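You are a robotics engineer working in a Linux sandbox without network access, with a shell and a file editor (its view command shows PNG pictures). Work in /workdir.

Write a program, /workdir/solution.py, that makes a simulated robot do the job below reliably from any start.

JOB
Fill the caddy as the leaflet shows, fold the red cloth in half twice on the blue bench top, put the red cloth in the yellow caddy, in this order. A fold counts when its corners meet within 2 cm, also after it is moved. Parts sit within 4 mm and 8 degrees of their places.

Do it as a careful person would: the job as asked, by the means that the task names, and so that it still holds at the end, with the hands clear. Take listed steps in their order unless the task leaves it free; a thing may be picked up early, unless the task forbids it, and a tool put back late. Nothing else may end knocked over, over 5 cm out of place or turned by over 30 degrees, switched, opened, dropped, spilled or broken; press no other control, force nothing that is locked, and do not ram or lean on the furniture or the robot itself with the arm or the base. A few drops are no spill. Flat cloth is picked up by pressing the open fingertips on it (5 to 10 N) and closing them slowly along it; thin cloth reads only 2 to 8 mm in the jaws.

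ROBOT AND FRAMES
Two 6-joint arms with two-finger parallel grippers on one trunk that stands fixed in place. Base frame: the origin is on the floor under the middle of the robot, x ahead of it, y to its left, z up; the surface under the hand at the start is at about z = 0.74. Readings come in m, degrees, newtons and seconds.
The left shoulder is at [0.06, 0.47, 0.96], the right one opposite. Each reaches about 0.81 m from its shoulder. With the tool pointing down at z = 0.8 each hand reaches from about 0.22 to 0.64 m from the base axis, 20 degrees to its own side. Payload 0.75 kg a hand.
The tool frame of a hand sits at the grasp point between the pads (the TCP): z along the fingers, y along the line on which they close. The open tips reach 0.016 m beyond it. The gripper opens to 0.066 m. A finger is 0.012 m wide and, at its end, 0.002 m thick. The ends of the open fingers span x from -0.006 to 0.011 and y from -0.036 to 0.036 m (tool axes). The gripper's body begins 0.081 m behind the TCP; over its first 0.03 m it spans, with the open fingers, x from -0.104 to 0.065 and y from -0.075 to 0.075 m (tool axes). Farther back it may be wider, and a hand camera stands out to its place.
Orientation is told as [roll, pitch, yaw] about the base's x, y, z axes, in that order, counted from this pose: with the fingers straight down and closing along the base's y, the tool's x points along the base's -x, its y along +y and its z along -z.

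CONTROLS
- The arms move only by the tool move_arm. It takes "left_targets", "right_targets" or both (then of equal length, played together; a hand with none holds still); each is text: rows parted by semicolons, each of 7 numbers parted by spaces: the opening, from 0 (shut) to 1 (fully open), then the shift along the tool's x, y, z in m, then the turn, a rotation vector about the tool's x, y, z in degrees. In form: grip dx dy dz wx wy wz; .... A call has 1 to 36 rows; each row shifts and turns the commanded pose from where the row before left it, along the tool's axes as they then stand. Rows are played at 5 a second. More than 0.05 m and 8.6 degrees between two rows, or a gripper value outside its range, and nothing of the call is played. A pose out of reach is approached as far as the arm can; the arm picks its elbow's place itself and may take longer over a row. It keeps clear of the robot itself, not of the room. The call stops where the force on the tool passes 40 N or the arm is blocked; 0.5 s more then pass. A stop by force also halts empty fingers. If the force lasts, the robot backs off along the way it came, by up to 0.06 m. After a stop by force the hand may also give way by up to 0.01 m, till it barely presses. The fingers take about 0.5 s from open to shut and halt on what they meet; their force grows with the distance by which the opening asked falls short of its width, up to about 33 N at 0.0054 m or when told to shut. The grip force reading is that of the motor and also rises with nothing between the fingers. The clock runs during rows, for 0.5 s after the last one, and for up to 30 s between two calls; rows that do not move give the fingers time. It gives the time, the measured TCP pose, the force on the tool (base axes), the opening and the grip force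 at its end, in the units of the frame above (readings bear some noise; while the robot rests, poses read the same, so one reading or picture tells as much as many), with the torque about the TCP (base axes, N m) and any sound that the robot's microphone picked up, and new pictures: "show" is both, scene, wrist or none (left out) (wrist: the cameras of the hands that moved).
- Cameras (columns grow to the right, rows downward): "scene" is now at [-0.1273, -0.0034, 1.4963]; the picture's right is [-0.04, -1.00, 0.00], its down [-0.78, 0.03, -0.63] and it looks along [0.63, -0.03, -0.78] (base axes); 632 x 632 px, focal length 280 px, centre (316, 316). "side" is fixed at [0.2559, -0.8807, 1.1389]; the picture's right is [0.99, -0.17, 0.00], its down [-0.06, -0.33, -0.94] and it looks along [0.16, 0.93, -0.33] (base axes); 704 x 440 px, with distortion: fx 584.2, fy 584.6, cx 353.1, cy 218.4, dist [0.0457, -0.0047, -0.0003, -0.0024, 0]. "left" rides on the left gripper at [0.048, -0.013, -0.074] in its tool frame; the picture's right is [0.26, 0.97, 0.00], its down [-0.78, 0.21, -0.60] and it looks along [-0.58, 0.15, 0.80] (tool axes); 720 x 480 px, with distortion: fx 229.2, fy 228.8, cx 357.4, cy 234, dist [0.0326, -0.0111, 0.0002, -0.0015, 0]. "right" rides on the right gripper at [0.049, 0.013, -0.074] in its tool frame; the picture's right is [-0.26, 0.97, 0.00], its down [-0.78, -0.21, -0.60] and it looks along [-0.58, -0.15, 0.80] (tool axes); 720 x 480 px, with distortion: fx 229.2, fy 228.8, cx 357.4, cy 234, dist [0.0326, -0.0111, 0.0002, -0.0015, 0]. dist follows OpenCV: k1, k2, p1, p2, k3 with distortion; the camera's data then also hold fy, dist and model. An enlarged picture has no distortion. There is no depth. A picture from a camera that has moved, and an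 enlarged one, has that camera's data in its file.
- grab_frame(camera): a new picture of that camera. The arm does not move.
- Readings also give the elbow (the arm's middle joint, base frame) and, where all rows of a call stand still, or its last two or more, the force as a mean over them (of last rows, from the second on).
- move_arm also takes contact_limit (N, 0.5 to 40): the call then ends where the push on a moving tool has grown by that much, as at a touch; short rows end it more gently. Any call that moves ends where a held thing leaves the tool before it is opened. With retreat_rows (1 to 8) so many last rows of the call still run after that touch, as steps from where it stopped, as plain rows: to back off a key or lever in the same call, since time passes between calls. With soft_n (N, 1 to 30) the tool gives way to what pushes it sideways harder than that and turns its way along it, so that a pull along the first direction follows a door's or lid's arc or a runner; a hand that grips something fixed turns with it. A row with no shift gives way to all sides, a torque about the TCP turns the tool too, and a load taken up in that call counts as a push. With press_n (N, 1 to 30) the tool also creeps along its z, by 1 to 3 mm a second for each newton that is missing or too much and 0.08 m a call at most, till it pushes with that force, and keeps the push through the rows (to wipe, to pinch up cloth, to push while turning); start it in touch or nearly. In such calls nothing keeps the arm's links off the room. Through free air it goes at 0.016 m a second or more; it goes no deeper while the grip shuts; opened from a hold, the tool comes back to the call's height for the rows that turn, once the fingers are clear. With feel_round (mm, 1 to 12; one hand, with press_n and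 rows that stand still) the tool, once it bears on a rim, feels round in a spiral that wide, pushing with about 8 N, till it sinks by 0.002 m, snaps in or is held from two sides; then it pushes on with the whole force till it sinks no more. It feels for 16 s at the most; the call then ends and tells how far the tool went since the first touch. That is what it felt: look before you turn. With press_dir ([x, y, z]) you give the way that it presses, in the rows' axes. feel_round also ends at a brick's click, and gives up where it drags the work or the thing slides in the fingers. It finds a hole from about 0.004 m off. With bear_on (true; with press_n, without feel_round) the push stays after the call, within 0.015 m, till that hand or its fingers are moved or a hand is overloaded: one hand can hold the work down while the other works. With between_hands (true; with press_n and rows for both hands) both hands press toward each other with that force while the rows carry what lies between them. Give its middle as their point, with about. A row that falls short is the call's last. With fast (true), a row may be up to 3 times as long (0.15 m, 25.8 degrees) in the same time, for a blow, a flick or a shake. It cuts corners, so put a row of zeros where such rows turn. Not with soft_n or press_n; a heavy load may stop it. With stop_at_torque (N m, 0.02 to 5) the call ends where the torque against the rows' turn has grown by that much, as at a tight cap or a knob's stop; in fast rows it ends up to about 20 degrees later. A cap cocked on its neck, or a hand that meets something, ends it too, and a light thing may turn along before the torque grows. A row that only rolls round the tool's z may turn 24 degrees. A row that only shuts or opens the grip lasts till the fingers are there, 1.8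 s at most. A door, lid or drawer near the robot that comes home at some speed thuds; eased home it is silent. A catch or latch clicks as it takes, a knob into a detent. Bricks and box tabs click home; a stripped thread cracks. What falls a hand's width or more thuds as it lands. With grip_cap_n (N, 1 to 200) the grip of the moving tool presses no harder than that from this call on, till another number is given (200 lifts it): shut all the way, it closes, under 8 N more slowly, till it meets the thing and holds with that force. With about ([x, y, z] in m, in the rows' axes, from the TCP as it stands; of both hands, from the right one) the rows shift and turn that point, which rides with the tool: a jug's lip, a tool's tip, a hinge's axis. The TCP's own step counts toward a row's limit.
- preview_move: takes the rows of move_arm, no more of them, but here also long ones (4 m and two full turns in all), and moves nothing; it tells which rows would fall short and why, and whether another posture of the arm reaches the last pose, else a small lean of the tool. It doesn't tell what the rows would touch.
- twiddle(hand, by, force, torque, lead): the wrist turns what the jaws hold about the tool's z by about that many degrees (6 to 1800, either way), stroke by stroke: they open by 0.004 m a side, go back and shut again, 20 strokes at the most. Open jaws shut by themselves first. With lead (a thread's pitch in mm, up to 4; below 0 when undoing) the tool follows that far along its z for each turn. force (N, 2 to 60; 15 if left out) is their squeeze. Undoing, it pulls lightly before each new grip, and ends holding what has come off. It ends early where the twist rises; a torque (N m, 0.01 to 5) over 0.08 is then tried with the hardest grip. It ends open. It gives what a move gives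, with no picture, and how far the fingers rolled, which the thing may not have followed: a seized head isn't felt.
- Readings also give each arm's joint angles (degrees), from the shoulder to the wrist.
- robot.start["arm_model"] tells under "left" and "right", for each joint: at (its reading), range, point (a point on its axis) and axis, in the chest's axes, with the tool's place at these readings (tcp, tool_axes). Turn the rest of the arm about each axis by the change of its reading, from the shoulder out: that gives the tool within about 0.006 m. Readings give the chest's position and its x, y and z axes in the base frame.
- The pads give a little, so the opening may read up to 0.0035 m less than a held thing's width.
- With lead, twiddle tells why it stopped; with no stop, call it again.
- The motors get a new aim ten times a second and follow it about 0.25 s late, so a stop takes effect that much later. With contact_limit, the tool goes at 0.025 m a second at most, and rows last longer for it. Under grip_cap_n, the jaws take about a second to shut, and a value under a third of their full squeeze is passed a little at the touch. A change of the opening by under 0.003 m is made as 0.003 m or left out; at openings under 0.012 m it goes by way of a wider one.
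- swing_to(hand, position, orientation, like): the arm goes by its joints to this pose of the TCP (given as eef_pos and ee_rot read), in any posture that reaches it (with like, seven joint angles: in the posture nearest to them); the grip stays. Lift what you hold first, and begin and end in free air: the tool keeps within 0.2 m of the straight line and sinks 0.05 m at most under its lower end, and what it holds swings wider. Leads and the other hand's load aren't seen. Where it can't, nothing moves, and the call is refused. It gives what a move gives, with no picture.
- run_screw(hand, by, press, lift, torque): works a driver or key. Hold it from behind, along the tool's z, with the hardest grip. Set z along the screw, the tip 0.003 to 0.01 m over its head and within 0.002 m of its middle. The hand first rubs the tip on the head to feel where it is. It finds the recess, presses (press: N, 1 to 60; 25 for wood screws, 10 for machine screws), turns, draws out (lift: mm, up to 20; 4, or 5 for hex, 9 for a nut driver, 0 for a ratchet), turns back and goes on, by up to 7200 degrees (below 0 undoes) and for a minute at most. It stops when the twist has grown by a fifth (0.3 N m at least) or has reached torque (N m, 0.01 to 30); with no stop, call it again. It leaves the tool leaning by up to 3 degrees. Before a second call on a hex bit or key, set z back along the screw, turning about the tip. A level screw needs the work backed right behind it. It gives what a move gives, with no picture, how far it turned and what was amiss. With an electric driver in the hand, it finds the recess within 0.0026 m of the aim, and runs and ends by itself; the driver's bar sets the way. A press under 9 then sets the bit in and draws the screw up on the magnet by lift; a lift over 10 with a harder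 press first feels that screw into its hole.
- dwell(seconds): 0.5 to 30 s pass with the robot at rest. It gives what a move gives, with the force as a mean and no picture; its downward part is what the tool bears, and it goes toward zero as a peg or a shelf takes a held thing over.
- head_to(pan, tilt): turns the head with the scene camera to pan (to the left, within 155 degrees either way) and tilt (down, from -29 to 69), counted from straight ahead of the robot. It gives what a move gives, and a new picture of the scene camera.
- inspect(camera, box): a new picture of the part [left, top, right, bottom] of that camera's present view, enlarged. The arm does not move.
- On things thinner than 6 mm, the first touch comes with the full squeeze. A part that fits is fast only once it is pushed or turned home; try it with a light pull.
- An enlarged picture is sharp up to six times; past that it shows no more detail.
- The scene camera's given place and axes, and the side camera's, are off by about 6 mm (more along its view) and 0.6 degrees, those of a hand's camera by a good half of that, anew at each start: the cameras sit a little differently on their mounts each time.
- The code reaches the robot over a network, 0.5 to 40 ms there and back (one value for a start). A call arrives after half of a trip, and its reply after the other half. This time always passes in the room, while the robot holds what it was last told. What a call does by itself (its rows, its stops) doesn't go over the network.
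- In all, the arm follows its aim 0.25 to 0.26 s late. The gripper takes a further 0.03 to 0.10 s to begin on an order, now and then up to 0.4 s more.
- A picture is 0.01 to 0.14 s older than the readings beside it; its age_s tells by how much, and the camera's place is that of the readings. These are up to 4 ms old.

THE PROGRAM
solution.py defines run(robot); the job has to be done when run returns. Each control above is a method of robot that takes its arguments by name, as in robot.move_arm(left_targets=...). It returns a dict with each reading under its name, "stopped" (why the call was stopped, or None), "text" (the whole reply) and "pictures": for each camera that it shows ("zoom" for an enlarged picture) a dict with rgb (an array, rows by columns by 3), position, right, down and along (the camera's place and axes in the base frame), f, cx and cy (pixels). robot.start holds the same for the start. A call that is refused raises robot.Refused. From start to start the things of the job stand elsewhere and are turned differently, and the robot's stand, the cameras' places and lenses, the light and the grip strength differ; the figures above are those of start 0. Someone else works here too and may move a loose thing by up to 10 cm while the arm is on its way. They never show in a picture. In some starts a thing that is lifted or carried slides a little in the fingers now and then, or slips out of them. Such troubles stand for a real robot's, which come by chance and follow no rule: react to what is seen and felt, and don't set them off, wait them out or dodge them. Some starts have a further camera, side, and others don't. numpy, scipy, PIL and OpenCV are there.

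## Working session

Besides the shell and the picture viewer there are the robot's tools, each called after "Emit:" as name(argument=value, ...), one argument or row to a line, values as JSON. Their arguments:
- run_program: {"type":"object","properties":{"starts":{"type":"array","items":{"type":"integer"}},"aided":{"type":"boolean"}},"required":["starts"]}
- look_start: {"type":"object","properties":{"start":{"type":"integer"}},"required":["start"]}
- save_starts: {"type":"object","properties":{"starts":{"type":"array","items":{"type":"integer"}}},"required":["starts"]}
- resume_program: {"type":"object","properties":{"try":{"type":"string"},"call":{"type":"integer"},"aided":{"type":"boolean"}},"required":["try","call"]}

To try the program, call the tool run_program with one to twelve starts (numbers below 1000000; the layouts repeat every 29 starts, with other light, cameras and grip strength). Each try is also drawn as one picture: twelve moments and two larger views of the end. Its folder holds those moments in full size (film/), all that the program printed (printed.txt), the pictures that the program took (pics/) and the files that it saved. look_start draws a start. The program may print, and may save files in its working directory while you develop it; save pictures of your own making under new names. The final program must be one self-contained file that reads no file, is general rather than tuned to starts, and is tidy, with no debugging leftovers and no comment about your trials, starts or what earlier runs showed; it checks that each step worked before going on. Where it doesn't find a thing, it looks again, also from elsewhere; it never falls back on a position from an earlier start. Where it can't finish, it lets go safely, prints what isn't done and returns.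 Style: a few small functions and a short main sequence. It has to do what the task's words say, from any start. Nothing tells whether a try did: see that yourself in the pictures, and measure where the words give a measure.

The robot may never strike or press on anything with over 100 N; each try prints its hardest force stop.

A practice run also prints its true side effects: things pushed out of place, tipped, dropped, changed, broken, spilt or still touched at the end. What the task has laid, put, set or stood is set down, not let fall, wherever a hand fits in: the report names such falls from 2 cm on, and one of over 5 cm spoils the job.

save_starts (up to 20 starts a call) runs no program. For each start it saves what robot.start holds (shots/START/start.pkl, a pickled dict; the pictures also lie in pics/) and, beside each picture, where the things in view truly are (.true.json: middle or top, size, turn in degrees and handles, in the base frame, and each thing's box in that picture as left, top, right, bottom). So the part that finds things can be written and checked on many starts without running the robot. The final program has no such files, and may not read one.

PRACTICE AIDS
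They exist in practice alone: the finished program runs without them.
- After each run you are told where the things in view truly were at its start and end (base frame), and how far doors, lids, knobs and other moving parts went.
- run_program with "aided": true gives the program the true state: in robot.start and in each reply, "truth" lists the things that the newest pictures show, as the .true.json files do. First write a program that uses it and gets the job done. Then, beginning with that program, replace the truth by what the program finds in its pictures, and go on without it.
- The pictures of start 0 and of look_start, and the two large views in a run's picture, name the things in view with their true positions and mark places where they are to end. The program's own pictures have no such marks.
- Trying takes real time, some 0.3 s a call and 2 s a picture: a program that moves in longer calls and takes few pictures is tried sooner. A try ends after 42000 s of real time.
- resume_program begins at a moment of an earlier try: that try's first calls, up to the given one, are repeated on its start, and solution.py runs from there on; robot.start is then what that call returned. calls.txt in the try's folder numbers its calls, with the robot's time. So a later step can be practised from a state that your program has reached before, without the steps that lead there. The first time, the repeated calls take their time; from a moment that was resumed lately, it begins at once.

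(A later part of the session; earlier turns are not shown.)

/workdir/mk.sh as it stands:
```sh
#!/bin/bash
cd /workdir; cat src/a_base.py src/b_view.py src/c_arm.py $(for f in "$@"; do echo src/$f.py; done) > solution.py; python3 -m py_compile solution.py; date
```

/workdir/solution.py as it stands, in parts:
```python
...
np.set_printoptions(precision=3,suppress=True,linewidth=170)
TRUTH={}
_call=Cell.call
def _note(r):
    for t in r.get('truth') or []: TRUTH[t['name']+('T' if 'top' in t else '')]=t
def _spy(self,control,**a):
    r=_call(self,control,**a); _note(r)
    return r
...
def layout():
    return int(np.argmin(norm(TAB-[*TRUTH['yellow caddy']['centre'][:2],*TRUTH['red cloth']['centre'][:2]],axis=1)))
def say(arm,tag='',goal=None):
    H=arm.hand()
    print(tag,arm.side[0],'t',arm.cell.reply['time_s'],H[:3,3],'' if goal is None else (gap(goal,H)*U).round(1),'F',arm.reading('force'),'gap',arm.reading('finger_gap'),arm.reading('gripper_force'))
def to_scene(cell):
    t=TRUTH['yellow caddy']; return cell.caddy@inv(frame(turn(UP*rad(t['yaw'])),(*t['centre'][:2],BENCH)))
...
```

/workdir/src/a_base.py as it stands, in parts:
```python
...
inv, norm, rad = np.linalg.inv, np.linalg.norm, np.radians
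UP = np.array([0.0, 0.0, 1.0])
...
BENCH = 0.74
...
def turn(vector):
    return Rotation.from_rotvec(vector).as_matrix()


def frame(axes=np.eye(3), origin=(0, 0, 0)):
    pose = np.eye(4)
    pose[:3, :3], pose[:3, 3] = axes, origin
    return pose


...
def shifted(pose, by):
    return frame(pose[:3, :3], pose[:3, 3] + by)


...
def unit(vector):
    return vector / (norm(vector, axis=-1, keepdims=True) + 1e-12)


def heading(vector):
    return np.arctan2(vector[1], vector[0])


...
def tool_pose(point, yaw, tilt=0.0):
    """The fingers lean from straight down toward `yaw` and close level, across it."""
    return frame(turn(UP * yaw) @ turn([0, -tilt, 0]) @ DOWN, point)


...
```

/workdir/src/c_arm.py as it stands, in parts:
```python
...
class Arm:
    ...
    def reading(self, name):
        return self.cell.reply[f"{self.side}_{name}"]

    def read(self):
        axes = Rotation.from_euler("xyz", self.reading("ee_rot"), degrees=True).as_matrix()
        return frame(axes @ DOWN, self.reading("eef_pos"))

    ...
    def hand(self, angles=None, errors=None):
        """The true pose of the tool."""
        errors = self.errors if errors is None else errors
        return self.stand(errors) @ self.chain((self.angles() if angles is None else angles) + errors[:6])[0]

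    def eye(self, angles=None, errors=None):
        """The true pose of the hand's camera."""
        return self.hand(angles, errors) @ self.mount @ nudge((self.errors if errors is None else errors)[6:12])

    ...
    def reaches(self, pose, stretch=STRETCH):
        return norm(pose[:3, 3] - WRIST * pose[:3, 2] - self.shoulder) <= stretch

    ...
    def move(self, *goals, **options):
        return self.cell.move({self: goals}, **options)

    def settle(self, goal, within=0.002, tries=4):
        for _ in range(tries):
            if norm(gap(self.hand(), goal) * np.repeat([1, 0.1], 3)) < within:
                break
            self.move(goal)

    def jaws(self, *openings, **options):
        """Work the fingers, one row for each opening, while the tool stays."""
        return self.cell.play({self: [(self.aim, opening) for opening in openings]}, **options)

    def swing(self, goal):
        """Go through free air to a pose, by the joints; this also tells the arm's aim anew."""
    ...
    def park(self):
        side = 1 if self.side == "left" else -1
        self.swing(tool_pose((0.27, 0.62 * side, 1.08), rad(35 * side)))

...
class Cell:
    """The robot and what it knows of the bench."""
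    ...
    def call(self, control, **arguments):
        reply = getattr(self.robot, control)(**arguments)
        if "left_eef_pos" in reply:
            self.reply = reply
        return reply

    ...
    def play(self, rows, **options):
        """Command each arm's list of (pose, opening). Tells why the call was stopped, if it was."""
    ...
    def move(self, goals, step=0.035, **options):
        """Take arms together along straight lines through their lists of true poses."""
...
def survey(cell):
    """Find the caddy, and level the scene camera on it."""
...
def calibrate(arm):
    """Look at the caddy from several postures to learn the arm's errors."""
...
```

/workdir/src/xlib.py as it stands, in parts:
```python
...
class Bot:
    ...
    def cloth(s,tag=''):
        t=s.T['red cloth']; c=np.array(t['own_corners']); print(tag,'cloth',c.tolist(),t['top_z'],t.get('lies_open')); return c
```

Emit:
run_program(
  starts=[0,1,2,4,7,12,21],
  aided=true,
)

```text
start 0: the program ran to its end; ended at 44 s after 32 calls; force stops 0; side effects: none; picture: runs/009_start0/film.png
truly, at the start (base frame, m): red capped bottle middle [0.466, -0.406, 0.782], turned 95.0 degrees; green capped bottle middle [0.276, -0.023, 0.782], turned 20.0 degrees; blue capped bottle middle [0.278, -0.134, 0.782], turned -75.0 degrees; purple capped bottle middle [0.255, -0.233, 0.782], turned -173.0 degrees; small spirit bottle middle [0.432, -0.023, 0.785], turned -126.0 degrees; thermometer case middle [0.602, 0.0, 0.807], turned -98.0 degrees; black labelling marker middle [0.609, 0.048, 0.807], turned -98.0 degrees; red cloth middle [0.384, 0.258, 0.741], its own corners [[0.206, 0.435, 0.741], [0.256, 0.056, 0.742], [0.553, 0.086, 0.741], [0.503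, 0.464, 0.741]], 100% lying open; blue bench top top [0.56, 0.105, 0.74], turned -90.0 degrees; yellow caddy top [0.455, -0.172, 0.745], turned -90.0 degrees; yellow caddy middle [0.455, -0.2, 0.757], turned -90.0 degrees; pen stand middle [0.606, 0.024, 0.755], turned -98.0 degrees
truly, at the end (base frame, m): red capped bottle middle [0.466, -0.406, 0.782], turned 95.0 degrees; green capped bottle middle [0.276, -0.023, 0.782], turned 20.0 degrees; blue capped bottle middle [0.278, -0.134, 0.782], turned -75.0 degrees; purple capped bottle middle [0.255, -0.233, 0.782], turned -173.0 degrees; small spirit bottle middle [0.432, -0.023, 0.785], turned -126.0 degrees; thermometer case middle [0.602, 0.0, 0.807], turned -98.0 degrees; black labelling marker middle [0.609, 0.048, 0.807], turned -98.0 degrees; red cloth middle [0.372, 0.378, 0.748], its own corners [[0.206, 0.445, 0.741], [0.409, 0.375, 0.745], [0.388, 0.328, 0.774], [0.504, 0.467, 0.741]], 41% lying open; blue bench top top [0.56, 0.105, 0.74], turned -90.0 degrees; yellow caddy top [0.455, -0.172, 0.745], turned -90.0 degrees; blue cool pack middle [0.31, -0.905, 0.748], turned -6.0 degrees
 cloth [[202, 437, 1], [254, 59, 2], [551, 90, 1], [499, 468, 1]] 0.743 1.0
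touch l t 23.8 [0.402 0.086 0.756] [ 0.7 -1.4 -0.4 -0.4 -0.4 -0.3] F [1.1, -0.3, 11.3] gap 0.04 0.6
shut l t 27.3 [0.403 0.085 0.755] [ 1.3 -2.1 -0.7 -0.6 -0.5 -0.3] F [3.5, -2.8, 12.6] gap 0.0025 24.6
4 cloth [[203, 433, 1], [415, 254, 50], [382, 206, 47], [501, 461, 1]] 0.924 0.54
[0.0025]
6 cloth [[202, 433, 1], [418, 312, 23], [389, 268, 9], [500, 461, 1]] 0.868 0.46
[0.0025]
8 cloth [[202, 446, 1], [406, 374, 6], [382, 332, 37], [500, 470, 1]] 0.782 0.4
[0.0025]
end cloth [[202, 447, 1], [405, 379, 5], [385, 331, 34], [500, 471, 1]] 0.788 0.41

start 1: the program ran to its end; ended at 37 s after 30 calls; force stops 0; side effects: none; picture: runs/009_start1/film.png
truly, at the start (base frame, m): red capped bottle middle [0.308, -0.314, 0.782], turned -110.0 degrees; green capped bottle middle [0.263, -0.097, 0.782], turned -115.0 degrees; blue capped bottle middle [0.271, -0.213, 0.782], turned -103.0 degrees; purple capped bottle middle [0.295, -0.425, 0.782], turned 11.0 degrees; small spirit bottle middle [0.258, -0.034, 0.785], turned 154.0 degrees; thermometer case middle [0.597, 0.004, 0.807], turned -104.0 degrees; black labelling marker middle [0.609, 0.05, 0.807], turned -104.0 degrees; red cloth middle [0.398, 0.266, 0.741], its own corners [[0.214, 0.437, 0.741], [0.277, 0.059, 0.742], [0.573, 0.1, 0.741], [0.51, 0.477, 0.741]], 100% lying open; blue bench top top [0.56, 0.105, 0.74], turned -90.0 degrees; yellow caddy top [0.537, -0.219, 0.745], turned -163.0 degrees; yellow caddy middle [0.51, -0.227, 0.757], turned -163.0 degrees; pen stand middle [0.603, 0.027, 0.755], turned -104.0 degrees
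truly, at the end (base frame, m): red capped bottle middle [0.308, -0.314, 0.782], turned -110.0 degrees; green capped bottle middle [0.263, -0.097, 0.782], turned -115.0 degrees; blue capped bottle middle [0.271, -0.213, 0.782], turned -103.0 degrees; purple capped bottle middle [0.295, -0.425, 0.782], turned 11.0 degrees; small spirit bottle middle [0.258, -0.034, 0.785], turned 154.0 degrees; thermometer case middle [0.597, 0.004, 0.807], turned -104.0 degrees; black labelling marker middle [0.609, 0.05, 0.807], turned -104.0 degrees; red cloth middle [0.365, 0.351, 0.749], its own corners [[0.208, 0.416, 0.741], [0.344, 0.311, 0.746], [0.448, 0.344, 0.762], [0.505, 0.454, 0.741]], 44% lying open; blue bench top top [0.56, 0.105, 0.74], turned -90.0 degrees; yellow caddy top [0.537, -0.219, 0.745], turned -163.0 degrees; blue cool pack middle [0.31, -0.905, 0.748], turned -6.0 degrees
 cloth [[209, 429, 1], [270, 50, 2], [566, 90, 1], [505, 467, 1]] 0.743 1.0
touch l t 22.9 [0.421 0.096 0.76 ] [ 4.2 -3.8  4.1 -1.  -0.6 -0.1] F [5.7, -4.2, 19.7] gap 0.0396 0.0
shut l t 25.9 [0.42  0.098 0.761] [ 3.1 -2.2  4.5 -0.8 -0.5  0.2] F [2.9, -2.4, 9.3] gap 0.0022 32.2
4 cloth [[208, 406, 1], [356, 229, 54], [385, 209, 64], [505, 437, 1]] 0.898 0.53
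[0.0022]
6 cloth [[208, 406, 1], [353, 265, 31], [429, 282, 27], [506, 436, 1]] 0.848 0.46
[0.0022]
8 cloth [[208, 406, 1], [338, 302, 13], [444, 327, 27], [506, 435, 1]] 0.782 0.43
[0.0022]
end cloth [[203, 408, 1], [338, 302, 6], [443, 334, 22], [500, 444, 1]] 0.78 0.44

start 2: the program ran to its end; ended at 35 s after 30 calls; force stops 0; side effects: none; picture: runs/009_start2/film.png
truly, at the start (base frame, m): red capped bottle middle [0.282, -0.304, 0.782], turned -56.0 degrees; green capped bottle middle [0.397, -0.052, 0.782], turned 5.0 degrees; blue capped bottle middle [0.316, -0.368, 0.782], turned 23.0 degrees; purple capped bottle middle [0.464, -0.014, 0.782], turned 4.0 degrees; small spirit bottle middle [0.246, -0.028, 0.785], turned -48.0 degrees; thermometer case middle [0.563, -0.085, 0.807], turned -83.0 degrees; black labelling marker middle [0.558, -0.037, 0.807], turned -83.0 degrees; red cloth middle [0.399, 0.239, 0.741], its own corners [[0.241, 0.434, 0.741], [0.25, 0.052, 0.742], [0.549, 0.05, 0.741], [0.539, 0.432, 0.741]], 100% lying open; blue bench top top [0.56, 0.105, 0.74], turned -90.0 degrees; yellow caddy top [0.516, -0.311, 0.745], turned 104.0 degrees; yellow caddy middle [0.509, -0.284, 0.757], turned 104.0 degrees; pen stand middle [0.561, -0.061, 0.755], turned -83.0 degrees; leaflet middle [0.725, 0.28, 0.873], turned -100.0 degrees
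truly, at the end (base frame, m): red capped bottle middle [0.282, -0.304, 0.782], turned -56.0 degrees; green capped bottle middle [0.397, -0.052, 0.782], turned 5.0 degrees; blue capped bottle middle [0.316, -0.368, 0.782], turned 23.0 degrees; purple capped bottle middle [0.464, -0.014, 0.782], turned 4.0 degrees; small spirit bottle middle [0.246, -0.028, 0.785], turned -48.0 degrees; thermometer case middle [0.563, -0.085, 0.807], turned -83.0 degrees; black labelling marker middle [0.558, -0.037, 0.807], turned -83.0 degrees; red cloth middle [0.396, 0.318, 0.746], its own corners [[0.237, 0.408, 0.741], [0.41, 0.293, 0.744], [0.425, 0.275, 0.745], [0.536, 0.402, 0.741]], 46% lying open; blue bench top top [0.56, 0.105, 0.74], turned -90.0 degrees; yellow caddy top [0.516, -0.311, 0.745], turned 104.0 degrees; blue cool pack middle [0.31, -0.905, 0.748], turned -6.0 degrees
 cloth [[245, 426, 1], [250, 44, 2], [549, 39, 1], [543, 421, 1]] 0.743 1.0
touch l t 22.2 [0.404 0.071 0.754] [ 1.6 -0.5 -1.7 -0.1 -0.1 -0.3] F [-2.6, 4.4, 12.1] gap 0.0398 0.0
shut l t 25.3 [0.405 0.07  0.755] [ 2.7 -1.4 -1.5 -0.2 -0.4 -0.4] F [-1.2, 2.4, 11.1] gap 0.0022 20.4
4 cloth [[241, 398, 1], [400, 146, 1], [419, 128, 1], [540, 390, 1]] 0.83 0.67
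[0.0022]
6 cloth [[241, 398, 1], [409, 217, 12], [426, 193, 2], [540, 390, 1]] 0.821 0.53
[0.0022]
8 cloth [[241, 400, 1], [413, 283, 4], [426, 265, 6], [540, 391, 1]] 0.789 0.46
[0.0022]
end cloth [[241, 400, 1], [413, 283, 4], [427, 265, 5], [540, 391, 1]] 0.791 0.46

start 4: the program ran to its end; ended at 66 s after 48 calls; force stops 0; side effects: none; picture: runs/009_start4/film.png
truly, at the start (base frame, m): red capped bottle middle [0.252, -0.052, 0.782], turned -31.0 degrees; green capped bottle middle [0.256, 0.159, 0.782], turned 145.0 degrees; blue capped bottle middle [0.381, -0.259, 0.782], turned -142.0 degrees; purple capped bottle middle [0.441, 0.159, 0.782], turned 21.0 degrees; small spirit bottle middle [0.338, 0.136, 0.785], turned -162.0 degrees; thermometer case middle [0.622, 0.222, 0.807], turned -84.0 degrees; black labelling marker middle [0.617, 0.27, 0.807], turned -84.0 degrees; red cloth middle [0.404, 0.432, 0.741], its own corners [[0.226, 0.61, 0.741], [0.275, 0.23, 0.742], [0.573, 0.26, 0.741], [0.523, 0.638, 0.741]], 100% lying open; blue bench top top [0.56, 0.305, 0.74], turned -90.0 degrees; yellow caddy top [0.468, -0.044, 0.745], turned -177.0 degrees; yellow caddy middle [0.44, -0.045, 0.757], turned -177.0 degrees; pen stand middle [0.62, 0.246, 0.755], turned -84.0 degrees; leaflet middle [0.776, 0.413, 0.873], turned -86.0 degrees
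truly, at the end (base frame, m): red capped bottle middle [0.252, -0.052, 0.782], turned -31.0 degrees; green capped bottle middle [0.256, 0.159, 0.782], turned 145.0 degrees; blue capped bottle middle [0.381, -0.259, 0.782], turned -142.0 degrees; purple capped bottle middle [0.441, 0.159, 0.782], turned 21.0 degrees; small spirit bottle middle [0.338, 0.136, 0.785], turned -162.0 degrees; thermometer case middle [0.622, 0.222, 0.807], turned -84.0 degrees; black labelling marker middle [0.617, 0.27, 0.807], turned -84.0 degrees; red cloth middle [0.39, 0.551, 0.744], its own corners [[0.234, 0.666, 0.741], [0.271, 0.562, 0.744], [0.522, 0.54, 0.756], [0.531, 0.637, 0.741]], 51% lying open; blue bench top top [0.56, 0.305, 0.74], turned -90.0 degrees; yellow caddy top [0.468, -0.044, 0.745], turned -177.0 degrees; blue cool pack middle [0.31, -0.705, 0.748], turned -6.0 degrees
 cloth [[234, 622, 1], [282, 242, 2], [580, 271, 1], [531, 649, 1]] 0.743 1.0
touch l t 22.0 [0.309 0.267 0.756] [ 2.1 -0.4  0.3 -0.5 -0.3  0.9] F [-3.1, 5.5, 28.6] gap 0.0399 0.0
shut l t 25.3 [0.308 0.267 0.756] [ 1.  -0.8  0.3 -0.3 -0.2  0.9] F [-0.1, 1.0, 11.7] gap 0.0026 29.3
4 cloth [[227, 631, 1], [278, 430, 115], [427, 282, 1], [526, 620, 1]] 0.878 0.71
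[0.0023]
6 cloth [[227, 637, 1], [272, 513, 71], [394, 326, 1], [525, 618, 1]] 0.835 0.63
[0.0023]
8 cloth [[228, 679, 1], [260, 594, 4], [348, 377, 1], [520, 618, 1]] 0.776 0.57
[0.0023]
end cloth [[228, 682, 1], [243, 583, 7], [347, 377, 1], [520, 618, 1]] 0.776 0.58
touch l t 48.8 [0.349 0.411 0.756] [ 1.8 -1.5  0.3 -0.  -0.9 -0.1] F [-2.6, 1.1, 29.4] gap 0.0396 0.5
shut l t 56.1 [0.348 0.41  0.757] [ 0.4 -1.6  0.6 -0.  -0.5 -0.3] F [-3.0, -0.9, 12.2] gap 0.0059 4.5
4 cloth [[228, 682, 1], [233, 578, 5], [428, 478, 77], [520, 618, 1]] 0.836 0.52
[0.0017]
6 cloth [[229, 681, 1], [247, 576, 4], [463, 524, 58], [522, 622, 1]] 0.806 0.51
[0.0017]
8 cloth [[243, 678, 1], [279, 574, 4], [503, 569, 21], [539, 648, 1]] 0.764 0.51
[0.0017]
end cloth [[242, 678, 1], [279, 574, 4], [530, 551, 16], [539, 648, 1]] 0.765 0.51

start 7: the program crashed; ended at 47 s after 44 calls; force stops 0; side effects: none; picture: runs/009_start7/film.png
truly, at the start (base frame, m): red capped bottle middle [0.364, -0.163, 0.782], turned 6.0 degrees; green capped bottle middle [0.26, -0.416, 0.782], turned 12.0 degrees; blue capped bottle middle [0.33, -0.567, 0.782], turned -50.0 degrees; purple capped bottle middle [0.254, -0.259, 0.782], turned 51.0 degrees; small spirit bottle middle [0.254, -0.187, 0.785], turned 55.0 degrees; thermometer case middle [0.611, -0.166, 0.807], turned -107.0 degrees; black labelling marker middle [0.625, -0.12, 0.807], turned -107.0 degrees; red cloth middle [0.384, 0.06, 0.741], its own corners [[0.226, 0.256, 0.741], [0.234, -0.127, 0.742], [0.533, -0.13, 0.741], [0.525, 0.252, 0.741]], 100% lying open; blue bench top top [0.56, -0.045, 0.74], turned -90.0 degrees; yellow caddy top [0.455, -0.322, 0.745], turned -90.0 degrees; yellow caddy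 middle [0.455, -0.35, 0.757], turned -90.0 degrees; pen stand middle [0.618, -0.143, 0.755], turned -107.0 degrees
truly, at the end (base frame, m): red capped bottle middle [0.364, -0.165, 0.782], turned 4.0 degrees; green capped bottle middle [0.26, -0.416, 0.782], turned 12.0 degrees; blue capped bottle middle [0.33, -0.567, 0.782], turned -50.0 degrees; purple capped bottle middle [0.254, -0.259, 0.782], turned 51.0 degrees; small spirit bottle middle [0.254, -0.187, 0.785], turned 55.0 degrees; thermometer case middle [0.611, -0.166, 0.807], turned -107.0 degrees; black labelling marker middle [0.625, -0.12, 0.807], turned -107.0 degrees; red cloth middle [0.432, 0.025, 0.746], its own corners [[0.242, 0.117, 0.741], [0.481, -0.135, 0.746], [0.557, -0.144, 0.741], [0.496, 0.233, 0.741]], 66% lying open; blue bench top top [0.56, -0.045, 0.74], turned -90.0 degrees; yellow caddy top [0.455, -0.322, 0.745], turned -90.0 degrees; pen stand middle [0.618, -0.143, 0.755], turned -107.0 degrees; leaflet middle [0.754, 0.155, 0.873], turned -92.0 degrees; yellow caddy middle [0.455, -0.35, 0.757], turned -90.0 degrees; sample bottle middle [0.848, 0.43, 0.807], turned -80.0 degrees
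 cloth [[240, 253, 1], [246, -130, 2], [545, -135, 1], [539, 247, 1]] 0.743 1.0
touch l t 37.4 [0.273 0.205 0.766] [ 3.4 -4.4  9.6 -0.6 -0.4 -0.1] F [-2.0, 3.4, 4.0] gap 0.0399 0.0
touch r t 37.4 [ 0.275 -0.087  0.762] [-1.1  1.9  5.7  0.4 -0.1  0.3] F [-4.8, -8.1, 3.2] gap 0.0399 0.1
shut l t 40.7 [0.273 0.204 0.765] [ 3.4 -5.4  8.9 -0.8 -0.3 -0.3] F [-2.6, 4.7, 14.4] gap 0.0 20.5
shut r t 40.7 [ 0.279 -0.083  0.754] [ 2.6  5.8 -1.7  1.4 -0.5  0.2] F [-4.9, -7.9, 11.2] gap 0.0024 16.4
4 cloth [[233, 147, 1], [379, -140, 99], [555, -146, 1], [513, 234, 1]] 0.87 0.76
[0.0, 0.0024]
6 cloth [[238, 134, 1], [433, -136, 63], [555, -146, 1], [512, 233, 1]] 0.834 0.7
[0.0, 0.0024]
8 cloth [[256, 114, 1], [488, -139, 9], [569, -149, 1], [510, 229, 1]] 0.773 0.66
[0.0, 0.0024]
Traceback (most recent call last):
  File "solution.py", line 547, in run
    fold(cell,{L:at_tip(c[0]+X*.03-Y*.04,hx-np.pi/2),R:at_tip(c[1]+X*.03+Y*.04,hx+np.pi/2)},{L:c[3]-X*.04-Y*.04,R:c[2]-X*.04+Y*.04},.11,rad(0 if k==7 else 25),.6)
    ~~~~^^^^^^^^^^^^^^^^^^^^^^^^^^^^^^^^^^^^^^^^^^^^^^^^^^^^^^^^^^^^^^^^^^^^^^^^^^^^^^^^^^^^^^^^^^^^^^^^^^^^^^^^^^^^^^^^^^^^^^^^^^^^^^^^^^^^^^^^^^^^^^^^^^^^^^^^^^
  File "solution.py", line 537, in fold
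    cell.move({a:[p[-1]@frame(origin=(0,0,-.03)),shifted(p[-1]@frame(origin=(0,0,-.03)),UP*.1)] for a,p in paths.items()},step=.02)
    ~~~~~~~~~^^^^^^^^^^^^^^^^^^^^^^^^^^^^^^^^^^^^^^^^^^^^^^^^^^^^^^^^^^^^^^^^^^^^^^^^^^^^^^^^^^^^^^^^^^^^^^^^^^^^^^^^^^^^^^^^^^^^^^
  File "solution.py", line 458, in move
    return self.play({arm: [(aim, arm.grip) for aim in arm.aims(path)] for arm, path in paths.items()}, **options)
                                                       ~~~~~~~~^^^^^^
  File "solution.py", line 339, in aims
    ahead = self.motors(pose, angles)
  File "solution.py", line 306, in motors
    return self.solve(inv(self.stand(self.errors)) @ goal, near + self.errors[:6]) - self.errors[:6]
           ~~~~~~~~~~^^^^^^^^^^^^^^^^^^^^^^^^^^^^^^^^^^^^^^^^^^^^^^^^^^^^^^^^^^^^^
  File "solution.py", line 287, in solve
    raise Trouble(f"the {self.side} hand can't reach {goal[:3, 3].round(2)}")
<run_path>.Trouble: the right hand can't reach [ 0.51 -0.08  0.9 ]

start 12: the program crashed; ended at 42 s after 38 calls; force stops 0; side effects: tap cloth is still touched; picture: runs/009_start12/film.png
truly, at the start (base frame, m): red capped bottle middle [0.269, -0.446, 0.782], turned -63.0 degrees; green capped bottle middle [0.274, -0.356, 0.782], turned -107.0 degrees; blue capped bottle middle [0.263, -0.554, 0.782], turned -49.0 degrees; purple capped bottle middle [0.42, -0.227, 0.782], turned 9.0 degrees; small spirit bottle middle [0.35, -0.222, 0.785], turned 122.0 degrees; thermometer case middle [0.643, -0.229, 0.807], turned -94.0 degrees; black labelling marker middle [0.646, -0.181, 0.807], turned -94.0 degrees; red cloth middle [0.415, 0.072, 0.741], its own corners [[0.259, 0.269, 0.741], [0.263, -0.113, 0.742], [0.562, -0.119, 0.741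], [0.558, 0.263, 0.741]], 100% lying open; blue bench top top [0.56, -0.095, 0.74], turned -90.0 degrees; yellow caddy top [0.467, -0.477, 0.745], turned 75.0 degrees; yellow caddy middle [0.474, -0.45, 0.757], turned 75.0 degrees; leaflet middle [0.682, 0.089, 0.873], turned -89.0 degrees; pen stand middle [0.645, -0.205, 0.755], turned -94.0 degrees
truly, at the end (base frame, m): red capped bottle middle [0.269, -0.446, 0.782], turned -63.0 degrees; green capped bottle middle [0.274, -0.356, 0.782], turned -107.0 degrees; blue capped bottle middle [0.263, -0.554, 0.782], turned -49.0 degrees; purple capped bottle middle [0.42, -0.227, 0.782], turned 9.0 degrees; small spirit bottle middle [0.35, -0.222, 0.785], turned 122.0 degrees; thermometer case middle [0.643, -0.229, 0.807], turned -94.0 degrees; black labelling marker middle [0.646, -0.181, 0.807], turned -94.0 degrees; red cloth middle [0.4, 0.077, 0.745], its own corners [[0.324, 0.268, 0.806], [0.218, -0.065, 0.742], [0.507, -0.135, 0.741], [0.566, 0.243, 0.741]], 96% lying open; blue bench top top [0.56, -0.095, 0.74], turned -90.0 degrees; yellow caddy top [0.467, -0.477, 0.745], turned 75.0 degrees; pen stand middle [0.645, -0.205, 0.755], turned -94.0 degrees; leaflet middle [0.682, 0.089, 0.873], turned -89.0 degrees; yellow caddy middle [0.474, -0.45, 0.757], turned 75.0 degrees
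 cloth [[267, 272, 1], [270, -110, 2], [569, -116, 1], [566, 266, 1]] 0.743 1.0
touch l t 37.8 [0.299 0.224 0.756] [ 3.  -5.3 -0.4 -0.9 -0.6 -0.3] F [-7.0, 7.4, 15.4] gap 0.04 0.1
touch r t 37.8 [ 0.303 -0.067  0.761] [ 1.9  0.8  5.3  0.5 -0.5  0.3] F [1.6, -0.2, 20.8] gap 0.0392 0.1
shut l t 40.5 [0.3   0.22  0.756] [ 4.4 -8.4 -0.1 -1.2 -0.8 -0.3] F [-1.7, 1.5, 1.9] gap 0.0085 1.4
shut r t 40.5 [ 0.301 -0.067  0.761] [-0.7  1.4  5.4  0.3 -0.4  0.2] F [-2.4, -4.2, 0.6] gap 0.0115 15.6
4 cloth [[332, 271, 66], [226, -62, 2], [514, -132, 1], [574, 246, 1]] 0.808 0.96
[0.0026, 0.0]
Traceback (most recent call last):
  File "solution.py", line 547, in run
    fold(cell,{L:at_tip(c[0]+X*.03-Y*.04,hx-np.pi/2),R:at_tip(c[1]+X*.03+Y*.04,hx+np.pi/2)},{L:c[3]-X*.04-Y*.04,R:c[2]-X*.04+Y*.04},.11,rad(0 if k==7 else 25),.6)
    ~~~~^^^^^^^^^^^^^^^^^^^^^^^^^^^^^^^^^^^^^^^^^^^^^^^^^^^^^^^^^^^^^^^^^^^^^^^^^^^^^^^^^^^^^^^^^^^^^^^^^^^^^^^^^^^^^^^^^^^^^^^^^^^^^^^^^^^^^^^^^^^^^^^^^^^^^^^^^^
  File "solution.py", line 535, in fold
    cell.move({a:p[i:j] for a,p in paths.items()},step=.025); cloth(cell,'%d'%j); print([a.reading('finger_gap') for a in poses])
    ~~~~~~~~~^^^^^^^^^^^^^^^^^^^^^^^^^^^^^^^^^^^^^^^^^^^^^^^
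  File "solution.py", line 458, in move
    return self.play({arm: [(aim, arm.grip) for aim in arm.aims(path)] for arm, path in paths.items()}, **options)
                                                       ~~~~~~~~^^^^^^
  File "solution.py", line 339, in aims
    ahead = self.motors(pose, angles)
  File "solution.py", line 306, in motors
    return self.solve(inv(self.stand(self.errors)) @ goal, near + self.errors[:6]) - self.errors[:6]
           ~~~~~~~~~~^^^^^^^^^^^^^^^^^^^^^^^^^^^^^^^^^^^^^^^^^^^^^^^^^^^^^^^^^^^^^
  File "solution.py", line 287, in solve
    raise Trouble(f"the {self.side} hand can't reach {goal[:3, 3].round(2)}")
<run_path>.Trouble: the right hand can't reach [ 0.46 -0.08  0.84]

start 21: the program crashed; ended at 45 s after 41 calls; force stops 0; side effects: none; picture: runs/009_start21/film.png
truly, at the start (base frame, m): red capped bottle middle [0.276, -0.443, 0.782], turned 178.0 degrees; green capped bottle middle [0.284, -0.244, 0.782], turned 101.0 degrees; blue capped bottle middle [0.326, -0.587, 0.782], turned 141.0 degrees; purple capped bottle middle [0.334, -0.172, 0.782], turned 89.0 degrees; small spirit bottle middle [0.439, -0.173, 0.785], turned -179.0 degrees; thermometer case middle [0.614, -0.236, 0.807], turned -87.0 degrees; black labelling marker middle [0.612, -0.188, 0.807], turned -87.0 degrees; red cloth middle [0.377, 0.079, 0.741], its own corners [[0.209, 0.266, 0.741], [0.237, -0.115, 0.742], [0.536, -0.102, 0.741], [0.508, 0.278, 0.741]], 100% lying open; blue bench top top [0.56, -0.045, 0.74], turned -90.0 degrees; yellow caddy top [0.447, -0.434, 0.745], turned 91.0 degrees; yellow caddy middle [0.447, -0.406, 0.757], turned 91.0 degrees; pen stand middle [0.613, -0.212, 0.755], turned -87.0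 degrees
truly, at the end (base frame, m): red capped bottle middle [0.276, -0.443, 0.782], turned 178.0 degrees; green capped bottle middle [0.284, -0.244, 0.782], turned 101.0 degrees; blue capped bottle middle [0.326, -0.587, 0.782], turned 141.0 degrees; purple capped bottle middle [0.334, -0.172, 0.782], turned 89.0 degrees; small spirit bottle middle [0.439, -0.173, 0.785], turned -179.0 degrees; thermometer case middle [0.614, -0.236, 0.807], turned -87.0 degrees; black labelling marker middle [0.612, -0.188, 0.807], turned -87.0 degrees; red cloth middle [0.377, 0.079, 0.741], its own corners [[0.209, 0.266, 0.741], [0.237, -0.115, 0.742], [0.536, -0.102, 0.741], [0.508, 0.278, 0.741]], 100% lying open; blue bench top top [0.56, -0.045, 0.74], turned -90.0 degrees; yellow caddy top [0.447, -0.434, 0.745], turned 91.0 degrees; pen stand middle [0.613, -0.212, 0.755], turned -87.0 degrees; leaflet middle [0.719, 0.143, 0.873], turned -103.0 degrees; yellow caddy middle [0.447, -0.406, 0.757], turned 91.0 degrees
 cloth [[212, 262, 1], [241, -119, 2], [540, -105, 1], [511, 275, 1]] 0.743 1.0
touch l t 37.4 [0.229 0.23  0.801] [ 3.7  7.3 44.7  1.2 -0.8  1. ] F [0.6, -2.6, 3.6] gap 0.04 0.0
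touch r t 37.4 [ 0.25  -0.079  0.784] [-1.2 -0.2 28.3 -0.3  0.2  0.2] F [0.3, 3.7, 3.7] gap 0.04 0.1
shut l t 39.7 [0.233 0.233 0.793] [ 7.1 10.3 37.1  1.7 -1.   1.1] F [-0.4, 0.7, 4.1] gap 0.0 25.7
shut r t 39.7 [ 0.25  -0.078  0.781] [-0.9  0.7 25.1 -0.1  0.4  0.7] F [-3.2, -3.0, 9.8] gap 0.0 25.9
4 cloth [[212, 262, 1], [241, -119, 2], [540, -105, 1], [511, 275, 1]] 0.743 1.0
[0.0, 0.0]
6 cloth [[212, 262, 1], [241, -119, 2], [540, -105, 1], [511, 275, 1]] 0.743 1.0
[0.0, 0.0]
Traceback (most recent call last):
  File "solution.py", line 549, in run
    fold(cell,{L:at_tip(c[0]+X*.015-Y*.04,hx,rad(20)),R:at_tip(c[1]+X*.015+Y*.04,hx,rad(20))},{L:c[3]-X*.015-Y*.05,R:c[2]-X*.015+Y*.05},.125,rad(25),.6)
    ~~~~^^^^^^^^^^^^^^^^^^^^^^^^^^^^^^^^^^^^^^^^^^^^^^^^^^^^^^^^^^^^^^^^^^^^^^^^^^^^^^^^^^^^^^^^^^^^^^^^^^^^^^^^^^^^^^^^^^^^^^^^^^^^^^^^^^^^^^^^^^^^^^^^
  File "solution.py", line 535, in fold
    cell.move({a:p[i:j] for a,p in paths.items()},step=.025); cloth(cell,'%d'%j); print([a.reading('finger_gap') for a in poses])
    ~~~~~~~~~^^^^^^^^^^^^^^^^^^^^^^^^^^^^^^^^^^^^^^^^^^^^^^^
  File "solution.py", line 458, in move
    return self.play({arm: [(aim, arm.grip) for aim in arm.aims(path)] for arm, path in paths.items()}, **options)
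                                                       ~~~~~~~~^^^^^^
  File "solution.py", line 339, in aims
    ahead = self.motors(pose, angles)
  File "solution.py", line 306, in motors
    return self.solve(inv(self.stand(self.errors)) @ goal, near + self.errors[:6]) - self.errors[:6]
           ~~~~~~~~~~^^^^^^^^^^^^^^^^^^^^^^^^^^^^^^^^^^^^^^^^^^^^^^^^^^^^^^^^^^^^^
  File "solution.py", line 287, in solve
    raise Trouble(f"the {self.side} hand can't reach {goal[:3, 3].round(2)}")
<run_path>.Trouble: the right hand can't reach [ 0.5  -0.05  0.79]
```

```bash
cd /workdir && cat > mont.py <<'E'
import sys,glob,cv2,numpy as np
# usage: mont.py runglob[,runglob] pattern cols size [first last]
runs,pat,cols,sz=sys.argv[1],sys.argv[2],int(sys.argv[3]),int(sys.argv[4])
fs=[]
for rg in runs.split(','):
  for run in sorted(glob.glob('runs/'+rg)):
    f=sorted(f for p in pat.split(',') for f in glob.glob(f'{run}/pics/*{p}*.png')+glob.glob(f'{run}/*{p}*.png') if '/000_' not in f)
    if len(sys.argv)>5: f=f[int(sys.argv[5]):(int(sys.argv[6]) or None)]
    fs+=f
ims=[]
for f in fs:
    im=cv2.imread(f); k=sz/im.shape[1]; im=cv2.resize(im,None,fx=k,fy=k,interpolation=cv2.INTER_AREA)
    cv2.putText(im,f.split('/')[1][9:]+':'+f.split('/')[-1][:-4],(3,14),0,0.45,(0,0,0),3)
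    cv2.putText(im,f.split('/')[1][9:]+':'+f.split('/')[-1][:-4],(3,14),0,0.45,(0,255,255),1); ims.append(im)
rows=[ims[i:i+cols] for i in range(0,len(ims),cols)]
W=np.zeros((sum(max(i.shape[0] for i in r) for r in rows),cols*sz,3),np.uint8); y=0
for r in rows:
    for j,im in enumerate(r): W[y:y+im.shape[0],j*sz:j*sz+im.shape[1]]=im
    y+=max(i.shape[0] for i in r)
cv2.imwrite('v/a.png',W); print(len(ims),W.shape)
E
python3 mont.py 009_start0,009_start1,009_start4 zoom 4 330 -4 0; cat runs/009_start21/calls.txt | tail -14 | cut -c1-260
```

```text
12 (990, 1320, 3)
28 31.3 s move_arm
29 32.0 s move_arm
30 32.8 s move_arm
31 33.5 s move_arm
32 34.2 s move_arm
33 35.0 s move_arm
34 35.7 s move_arm
35 36.4 s move_arm
36 37.4 s move_arm
37 39.7 s move_arm
38 42.5 s move_arm
39 42.5 s inspect
40 45.3 s move_arm
41 45.3 s inspect
```

View /workdir/v/a.png

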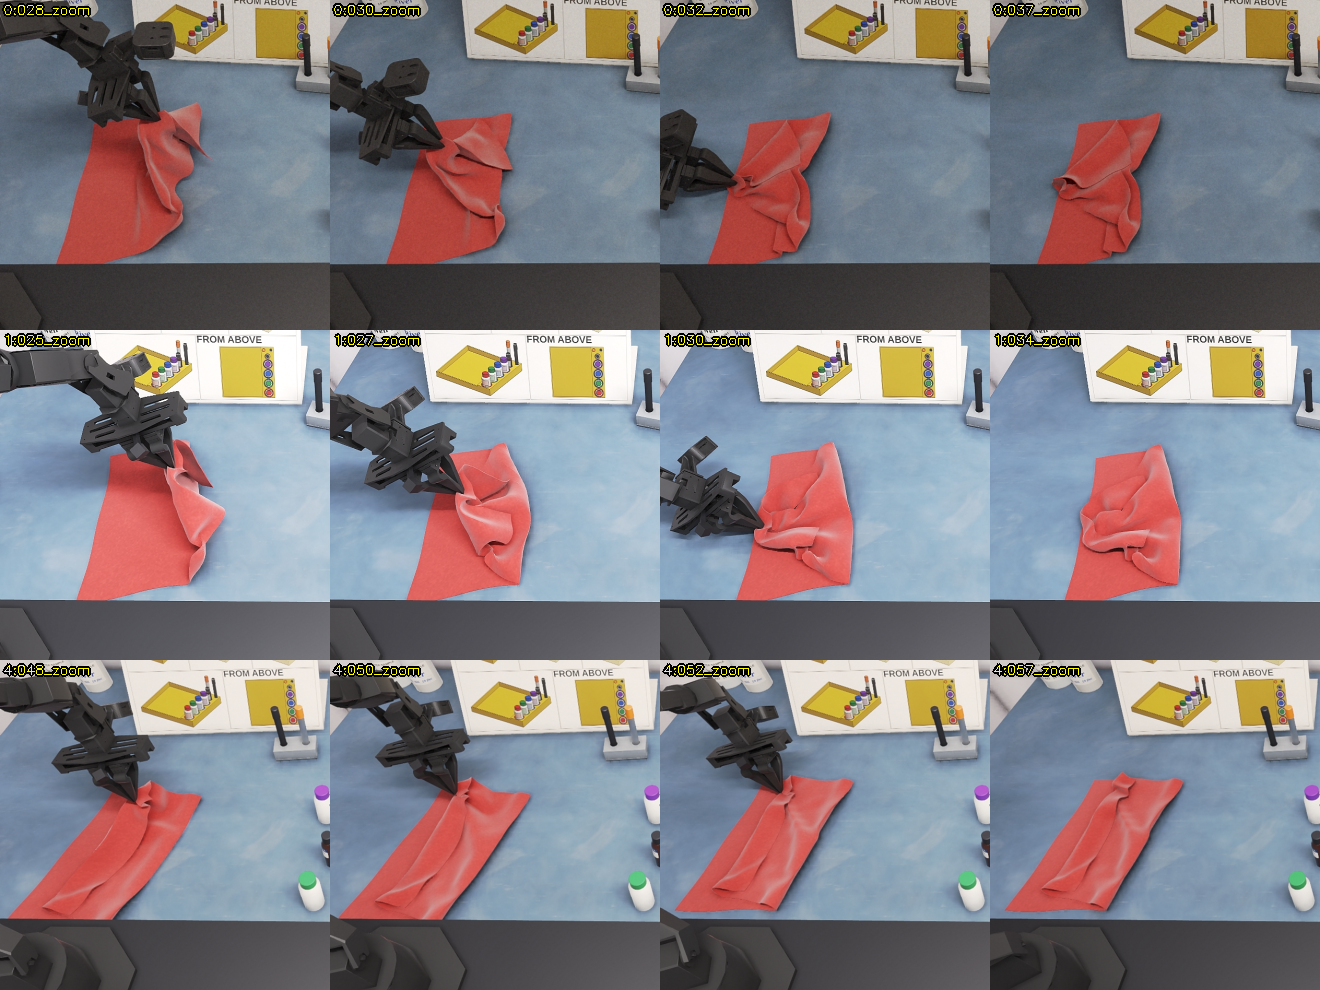

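```bash
cd /workdir && python3 - <<'E'
s=open('src/x_dev.py').read()
s=s.replace("TRUTH={}\n","TRUTH={}\nimport builtins\n_log=open('log.txt','w')\ndef print(*a): builtins.print(*a,file=_log,flush=True)\n")
s=s.replace("_note(r)\n    return r","_note(r)\n    if r.get('stopped'): print('STOP',r['time_s'],r['stopped'])\n    if 'short' in r['text'] or 'clear' in r['text']: print('TEXT',r['text'][:300])\n    return r")
s+='''
def guarded(f):
    def run(robot):
        try: f(robot)
        except Exception:
            import traceback; print(traceback.format_exc()[-700:])
    return run
'''
open('src/x_dev.py','w').write(s)
E
cat > src/e6.py <<'E'
TIP=frame(origin=(0.0025,0,0.016))
def at_tip(point,yaw,tilt=0): return tool_pose(point,yaw,tilt)@inv(TIP)
def fit_tilt(arm,pts,yaw,lo=0):
    return next(t for t in rad(np.arange(lo,70,2)) if all(arm.reaches(at_tip(p,yaw,t),.58) for p in pts))
def pinch(cell,poses,op=1.0,n=7,steps=6):
    for a,P in poses.items(): a.swing(shifted(P,UP*.1))
    cell.play({a:[(a.aim,op)] for a in poses})
    cell.move({a:[shifted(P,UP*.015)] for a,P in poses.items()})
    for a,P in poses.items(): a.settle(shifted(P,UP*.01))
    for a,P in poses.items():
        a.jaws(*[op]*14,*np.linspace(op,0,steps+1)[1:],press_n=n,press_dir=list(-P[2,:3])); say(a,'shut',P)
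    return {a:a.hand() for a in poses}
def rolled(P,d,u=None,roll=0):
    T=P@TIP
    return frame((np.eye(3) if u is None else turn(np.cross(UP,u)*roll))@T[:3,:3],T[:3,3]+d)@inv(TIP)
def lay(cell,H,shift,u,L,roll):
    """lift by L, shift, and lay down while moving along u"""
    cell.move({a:[rolled(P,UP*L*.5),rolled(P,UP*(L+.015))] for a,P in H.items()},step=.02)
    cell.move({a:[rolled(P,UP*(L+.015)+shift)] for a,P in H.items()},step=.02); cloth(cell,'up'); print([a.reading('finger_gap') for a in H]); cell.call('grab_frame',camera='side')
    path={a:[rolled(P,shift+u*(L*s)+UP*(.006+(L-.02)*(1-s)),u,roll*s) for s in np.linspace(0,1,6)] for a,P in H.items()}
    cell.move(path,step=.02); cloth(cell,'down')
    cell.play({a:[(a.aim,.15),(a.aim,.3)] for a in H})
    cell.move({a:[shifted(p[-1],u*.02+UP*.02),shifted(p[-1],u*.02+UP*.12)] for a,p in path.items()},step=.02)
    for a in H: a.park()
    return cloth(cell,'end')
@guarded
def run(robot):
    cell=Cell(robot); _note(robot.start); k=layout(); survey(cell); cell.G=to_scene(cell)
    L,R=cell.arms
    for a in cell.arms: calibrate(a); a.park()
    c=cloth(cell); c[:,2]=BENCH
    X=unit(c[3]+c[2]-c[0]-c[1]); Y=np.cross(UP,X); hx=heading(X)
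    op,inset={7:(1,.025),21:(.7,.025),9:(1,.05),16:(.7,.05)}[k]
    A=(c[1]+c[2])/2+Y*inset; B=(c[0]+c[3])/2-Y*inset; M=(A+B)/2; shift=X*(.45-M[0])
    H=pinch(cell,{L:at_tip(B,hx-np.pi/2,fit_tilt(L,[B+shift+UP*.17],hx-np.pi/2)),R:at_tip(A,hx+np.pi/2,fit_tilt(R,[A+shift+UP*.17],hx+np.pi/2))},op)
    c=lay(cell,H,shift,-X,.15,rad(20)); c[:,2]=BENCH
    M=c.mean(0)-X*.07
    H=pinch(cell,{R:at_tip(M,hx,fit_tilt(R,[M+UP*.2],hx))} if k in (7,21) else {L:at_tip(M,hx,fit_tilt(L,[M+UP*.2],hx))},1)
    if k in (7,21): lay(cell,H,Y*.02,-Y,.19,rad(20))
    else: lay(cell,H,-Y*.02,Y,.19,rad(20))
E
./mk.sh x_dev e6
```

```text
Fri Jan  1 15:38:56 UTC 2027
```

Emit:
run_program(
  starts=[7,21,9,16],
  aided=true,
)

```text
start 7: the program ran to its end; ended at 85 s after 53 calls; force stops 0; side effects: none; picture: runs/010_start7/film.png
truly, at the start (base frame, m): red capped bottle middle [0.364, -0.163, 0.782], turned 6.0 degrees; green capped bottle middle [0.26, -0.416, 0.782], turned 12.0 degrees; blue capped bottle middle [0.33, -0.567, 0.782], turned -50.0 degrees; purple capped bottle middle [0.254, -0.259, 0.782], turned 51.0 degrees; small spirit bottle middle [0.254, -0.187, 0.785], turned 55.0 degrees; thermometer case middle [0.611, -0.166, 0.807], turned -107.0 degrees; black labelling marker middle [0.625, -0.12, 0.807], turned -107.0 degrees; red cloth middle [0.384, 0.06, 0.741], its own corners [[0.226, 0.256, 0.741], [0.234, -0.127, 0.742], [0.533, -0.13, 0.741], [0.525, 0.252, 0.741]], 100% lying open; blue bench top top [0.56, -0.045, 0.74], turned -90.0 degrees; yellow caddy top [0.455, -0.322, 0.745], turned -90.0 degrees; yellow caddy middle [0.455, -0.35, 0.757], turned -90.0 degrees; pen stand middle [0.618, -0.143, 0.755], turned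 -107.0 degrees
truly, at the end (base frame, m): red capped bottle middle [0.44, -0.134, 0.758], turned 38.0 degrees; green capped bottle middle [0.26, -0.416, 0.782], turned 12.0 degrees; blue capped bottle middle [0.33, -0.567, 0.782], turned -50.0 degrees; purple capped bottle middle [0.254, -0.259, 0.782], turned 51.0 degrees; small spirit bottle middle [0.254, -0.187, 0.785], turned 55.0 degrees; thermometer case middle [0.611, -0.166, 0.807], turned -107.0 degrees; black labelling marker middle [0.625, -0.12, 0.807], turned -107.0 degrees; red cloth middle [0.415, 0.08, 0.741], its own corners [[0.278, 0.285, 0.741], [0.249, -0.083, 0.742], [0.542, -0.125, 0.741], [0.573, 0.257, 0.741]], 100% lying open; blue bench top top [0.56, -0.045, 0.74], turned -90.0 degrees; yellow caddy top [0.455, -0.322, 0.745], turned -90.0 degrees; pen stand middle [0.618, -0.143, 0.755], turned -107.0 degrees; leaflet middle [0.754, 0.155, 0.873], turned -92.0 degrees

start 21: the program ran to its end; ended at 79 s after 57 calls; force stops 0; side effects: none; picture: runs/010_start21/film.png
truly, at the start (base frame, m): red capped bottle middle [0.276, -0.443, 0.782], turned 178.0 degrees; green capped bottle middle [0.284, -0.244, 0.782], turned 101.0 degrees; blue capped bottle middle [0.326, -0.587, 0.782], turned 141.0 degrees; purple capped bottle middle [0.334, -0.172, 0.782], turned 89.0 degrees; small spirit bottle middle [0.439, -0.173, 0.785], turned -179.0 degrees; thermometer case middle [0.614, -0.236, 0.807], turned -87.0 degrees; black labelling marker middle [0.612, -0.188, 0.807], turned -87.0 degrees; red cloth middle [0.377, 0.079, 0.741], its own corners [[0.209, 0.266, 0.741], [0.237, -0.115, 0.742], [0.536, -0.102, 0.741], [0.508, 0.278, 0.741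]], 100% lying open; blue bench top top [0.56, -0.045, 0.74], turned -90.0 degrees; yellow caddy top [0.447, -0.434, 0.745], turned 91.0 degrees; yellow caddy middle [0.447, -0.406, 0.757], turned 91.0 degrees; pen stand middle [0.613, -0.212, 0.755], turned -87.0 degrees
truly, at the end (base frame, m): red capped bottle middle [0.276, -0.443, 0.782], turned 178.0 degrees; green capped bottle middle [0.284, -0.244, 0.782], turned 101.0 degrees; blue capped bottle middle [0.326, -0.587, 0.782], turned 141.0 degrees; purple capped bottle middle [0.35, -0.215, 0.758], turned 21.0 degrees; small spirit bottle middle [0.466, -0.212, 0.753], turned -146.0 degrees; thermometer case middle [0.614, -0.236, 0.807], turned -87.0 degrees; black labelling marker middle [0.612, -0.188, 0.807], turned -87.0 degrees; red cloth middle [0.351, 0.08, 0.744], its own corners [[0.415, 0.27, 0.741], [0.316, -0.032, 0.742], [0.436, -0.105, 0.741], [0.419, 0.27, 0.742]], 54% lying open; blue bench top top [0.56, -0.045, 0.74], turned -90.0 degrees; yellow caddy top [0.447, -0.434, 0.745], turned 91.0 degrees

start 9: the program ran to its end; ended at 24 s after 23 calls; force stops 0; side effects: none; picture: runs/010_start9/film.png
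truly, at the start (base frame, m): red capped bottle middle [0.308, -0.341, 0.782], turned 22.0 degrees; green capped bottle middle [0.327, -0.114, 0.782], turned 60.0 degrees; blue capped bottle middle [0.295, -0.469, 0.782], turned -121.0 degrees; purple capped bottle middle [0.396, -0.117, 0.782], turned -16.0 degrees; small spirit bottle middle [0.231, -0.137, 0.785], turned 102.0 degrees; thermometer case middle [0.635, -0.163, 0.807], turned -106.0 degrees; black labelling marker middle [0.648, -0.116, 0.807], turned -106.0 degrees; red cloth middle [0.41, 0.104, 0.741], its own corners [[0.246, 0.295, 0.741], [0.266, -0.088, 0.742], [0.565, -0.081, 0.741], [0.545, 0.301, 0.741]], 100% lying open; blue bench top top [0.56, 0.005, 0.74], turned -90.0 degrees; yellow caddy top [0.524, -0.359, 0.745], turned 179.0 degrees; yellow caddy middle [0.496, -0.358, 0.757], turned 179.0 degrees
truly, at the end (base frame, m): red capped bottle middle [0.308, -0.341, 0.782], turned 22.0 degrees; green capped bottle middle [0.327, -0.114, 0.782], turned 60.0 degrees; blue capped bottle middle [0.295, -0.469, 0.782], turned -121.0 degrees; purple capped bottle middle [0.396, -0.117, 0.782], turned -16.0 degrees; small spirit bottle middle [0.231, -0.137, 0.785], turned 102.0 degrees; thermometer case middle [0.635, -0.163, 0.807], turned -106.0 degrees; black labelling marker middle [0.648, -0.116, 0.807], turned -106.0 degrees; red cloth middle [0.41, 0.104, 0.741], its own corners [[0.246, 0.295, 0.741], [0.266, -0.088, 0.742], [0.565, -0.081, 0.741], [0.545, 0.301, 0.741]], 100% lying open; blue bench top top [0.56, 0.005, 0.74], turned -90.0 degrees; yellow caddy top [0.524, -0.359, 0.745], turned 179.0 degrees; yellow caddy middle [0.496, -0.358, 0.757], turned 179.0 degrees

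start 16: the program ran to its end; ended at 92 s after 57 calls; force stops 0; side effects: none; picture: runs/010_start16/film.png
truly, at the start (base frame, m): red capped bottle middle [0.245, -0.377, 0.782], turned -179.0 degrees; green capped bottle middle [0.29, -0.186, 0.782], turned -55.0 degrees; blue capped bottle middle [0.268, -0.467, 0.782], turned 67.0 degrees; purple capped bottle middle [0.285, -0.256, 0.782], turned -70.0 degrees; small spirit bottle middle [0.296, -0.33, 0.785], turned 51.0 degrees; thermometer case middle [0.594, -0.124, 0.807], turned -88.0 degrees; black labelling marker middle [0.593, -0.076, 0.807], turned -88.0 degrees; red cloth middle [0.383, 0.118, 0.741], its own corners [[0.239, 0.324, 0.741], [0.221, -0.058, 0.742], [0.518, -0.081, 0.741], [0.537, 0.3, 0.741]], 100% lying open; blue bench top top [0.56, 0.005, 0.74], turned -90.0 degrees; yellow caddy top [0.521, -0.32, 0.745], turned -121.0 degrees; yellow caddy middle [0.507, -0.344, 0.757], turned -121.0 degrees; pen stand middle [0.593, -0.1, 0.755], turned -88.0 degrees; leaflet middle [0.765, 0.106, 0.873], turned -94.0 degrees
truly, at the end (base frame, m): red capped bottle middle [0.245, -0.377, 0.782], turned -179.0 degrees; green capped bottle middle [0.29, -0.186, 0.782], turned -55.0 degrees; blue capped bottle middle [0.268, -0.467, 0.782], turned 67.0 degrees; purple capped bottle middle [0.285, -0.256, 0.782], turned -70.0 degrees; small spirit bottle middle [0.296, -0.33, 0.785], turned 51.0 degrees; thermometer case middle [0.594, -0.124, 0.807], turned -88.0 degrees; black labelling marker middle [0.593, -0.076, 0.807], turned -88.0 degrees; red cloth middle [0.343, 0.232, 0.754], its own corners [[0.318, 0.136, 0.741], [0.378, 0.143, 0.741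], [0.384, 0.117, 0.741], [0.397, 0.173, 0.741]], 24% lying open; blue bench top top [0.56, 0.005, 0.74], turned -90.0 degrees; yellow caddy top [0.521, -0.32, 0.745], turned -121.0 degrees
```

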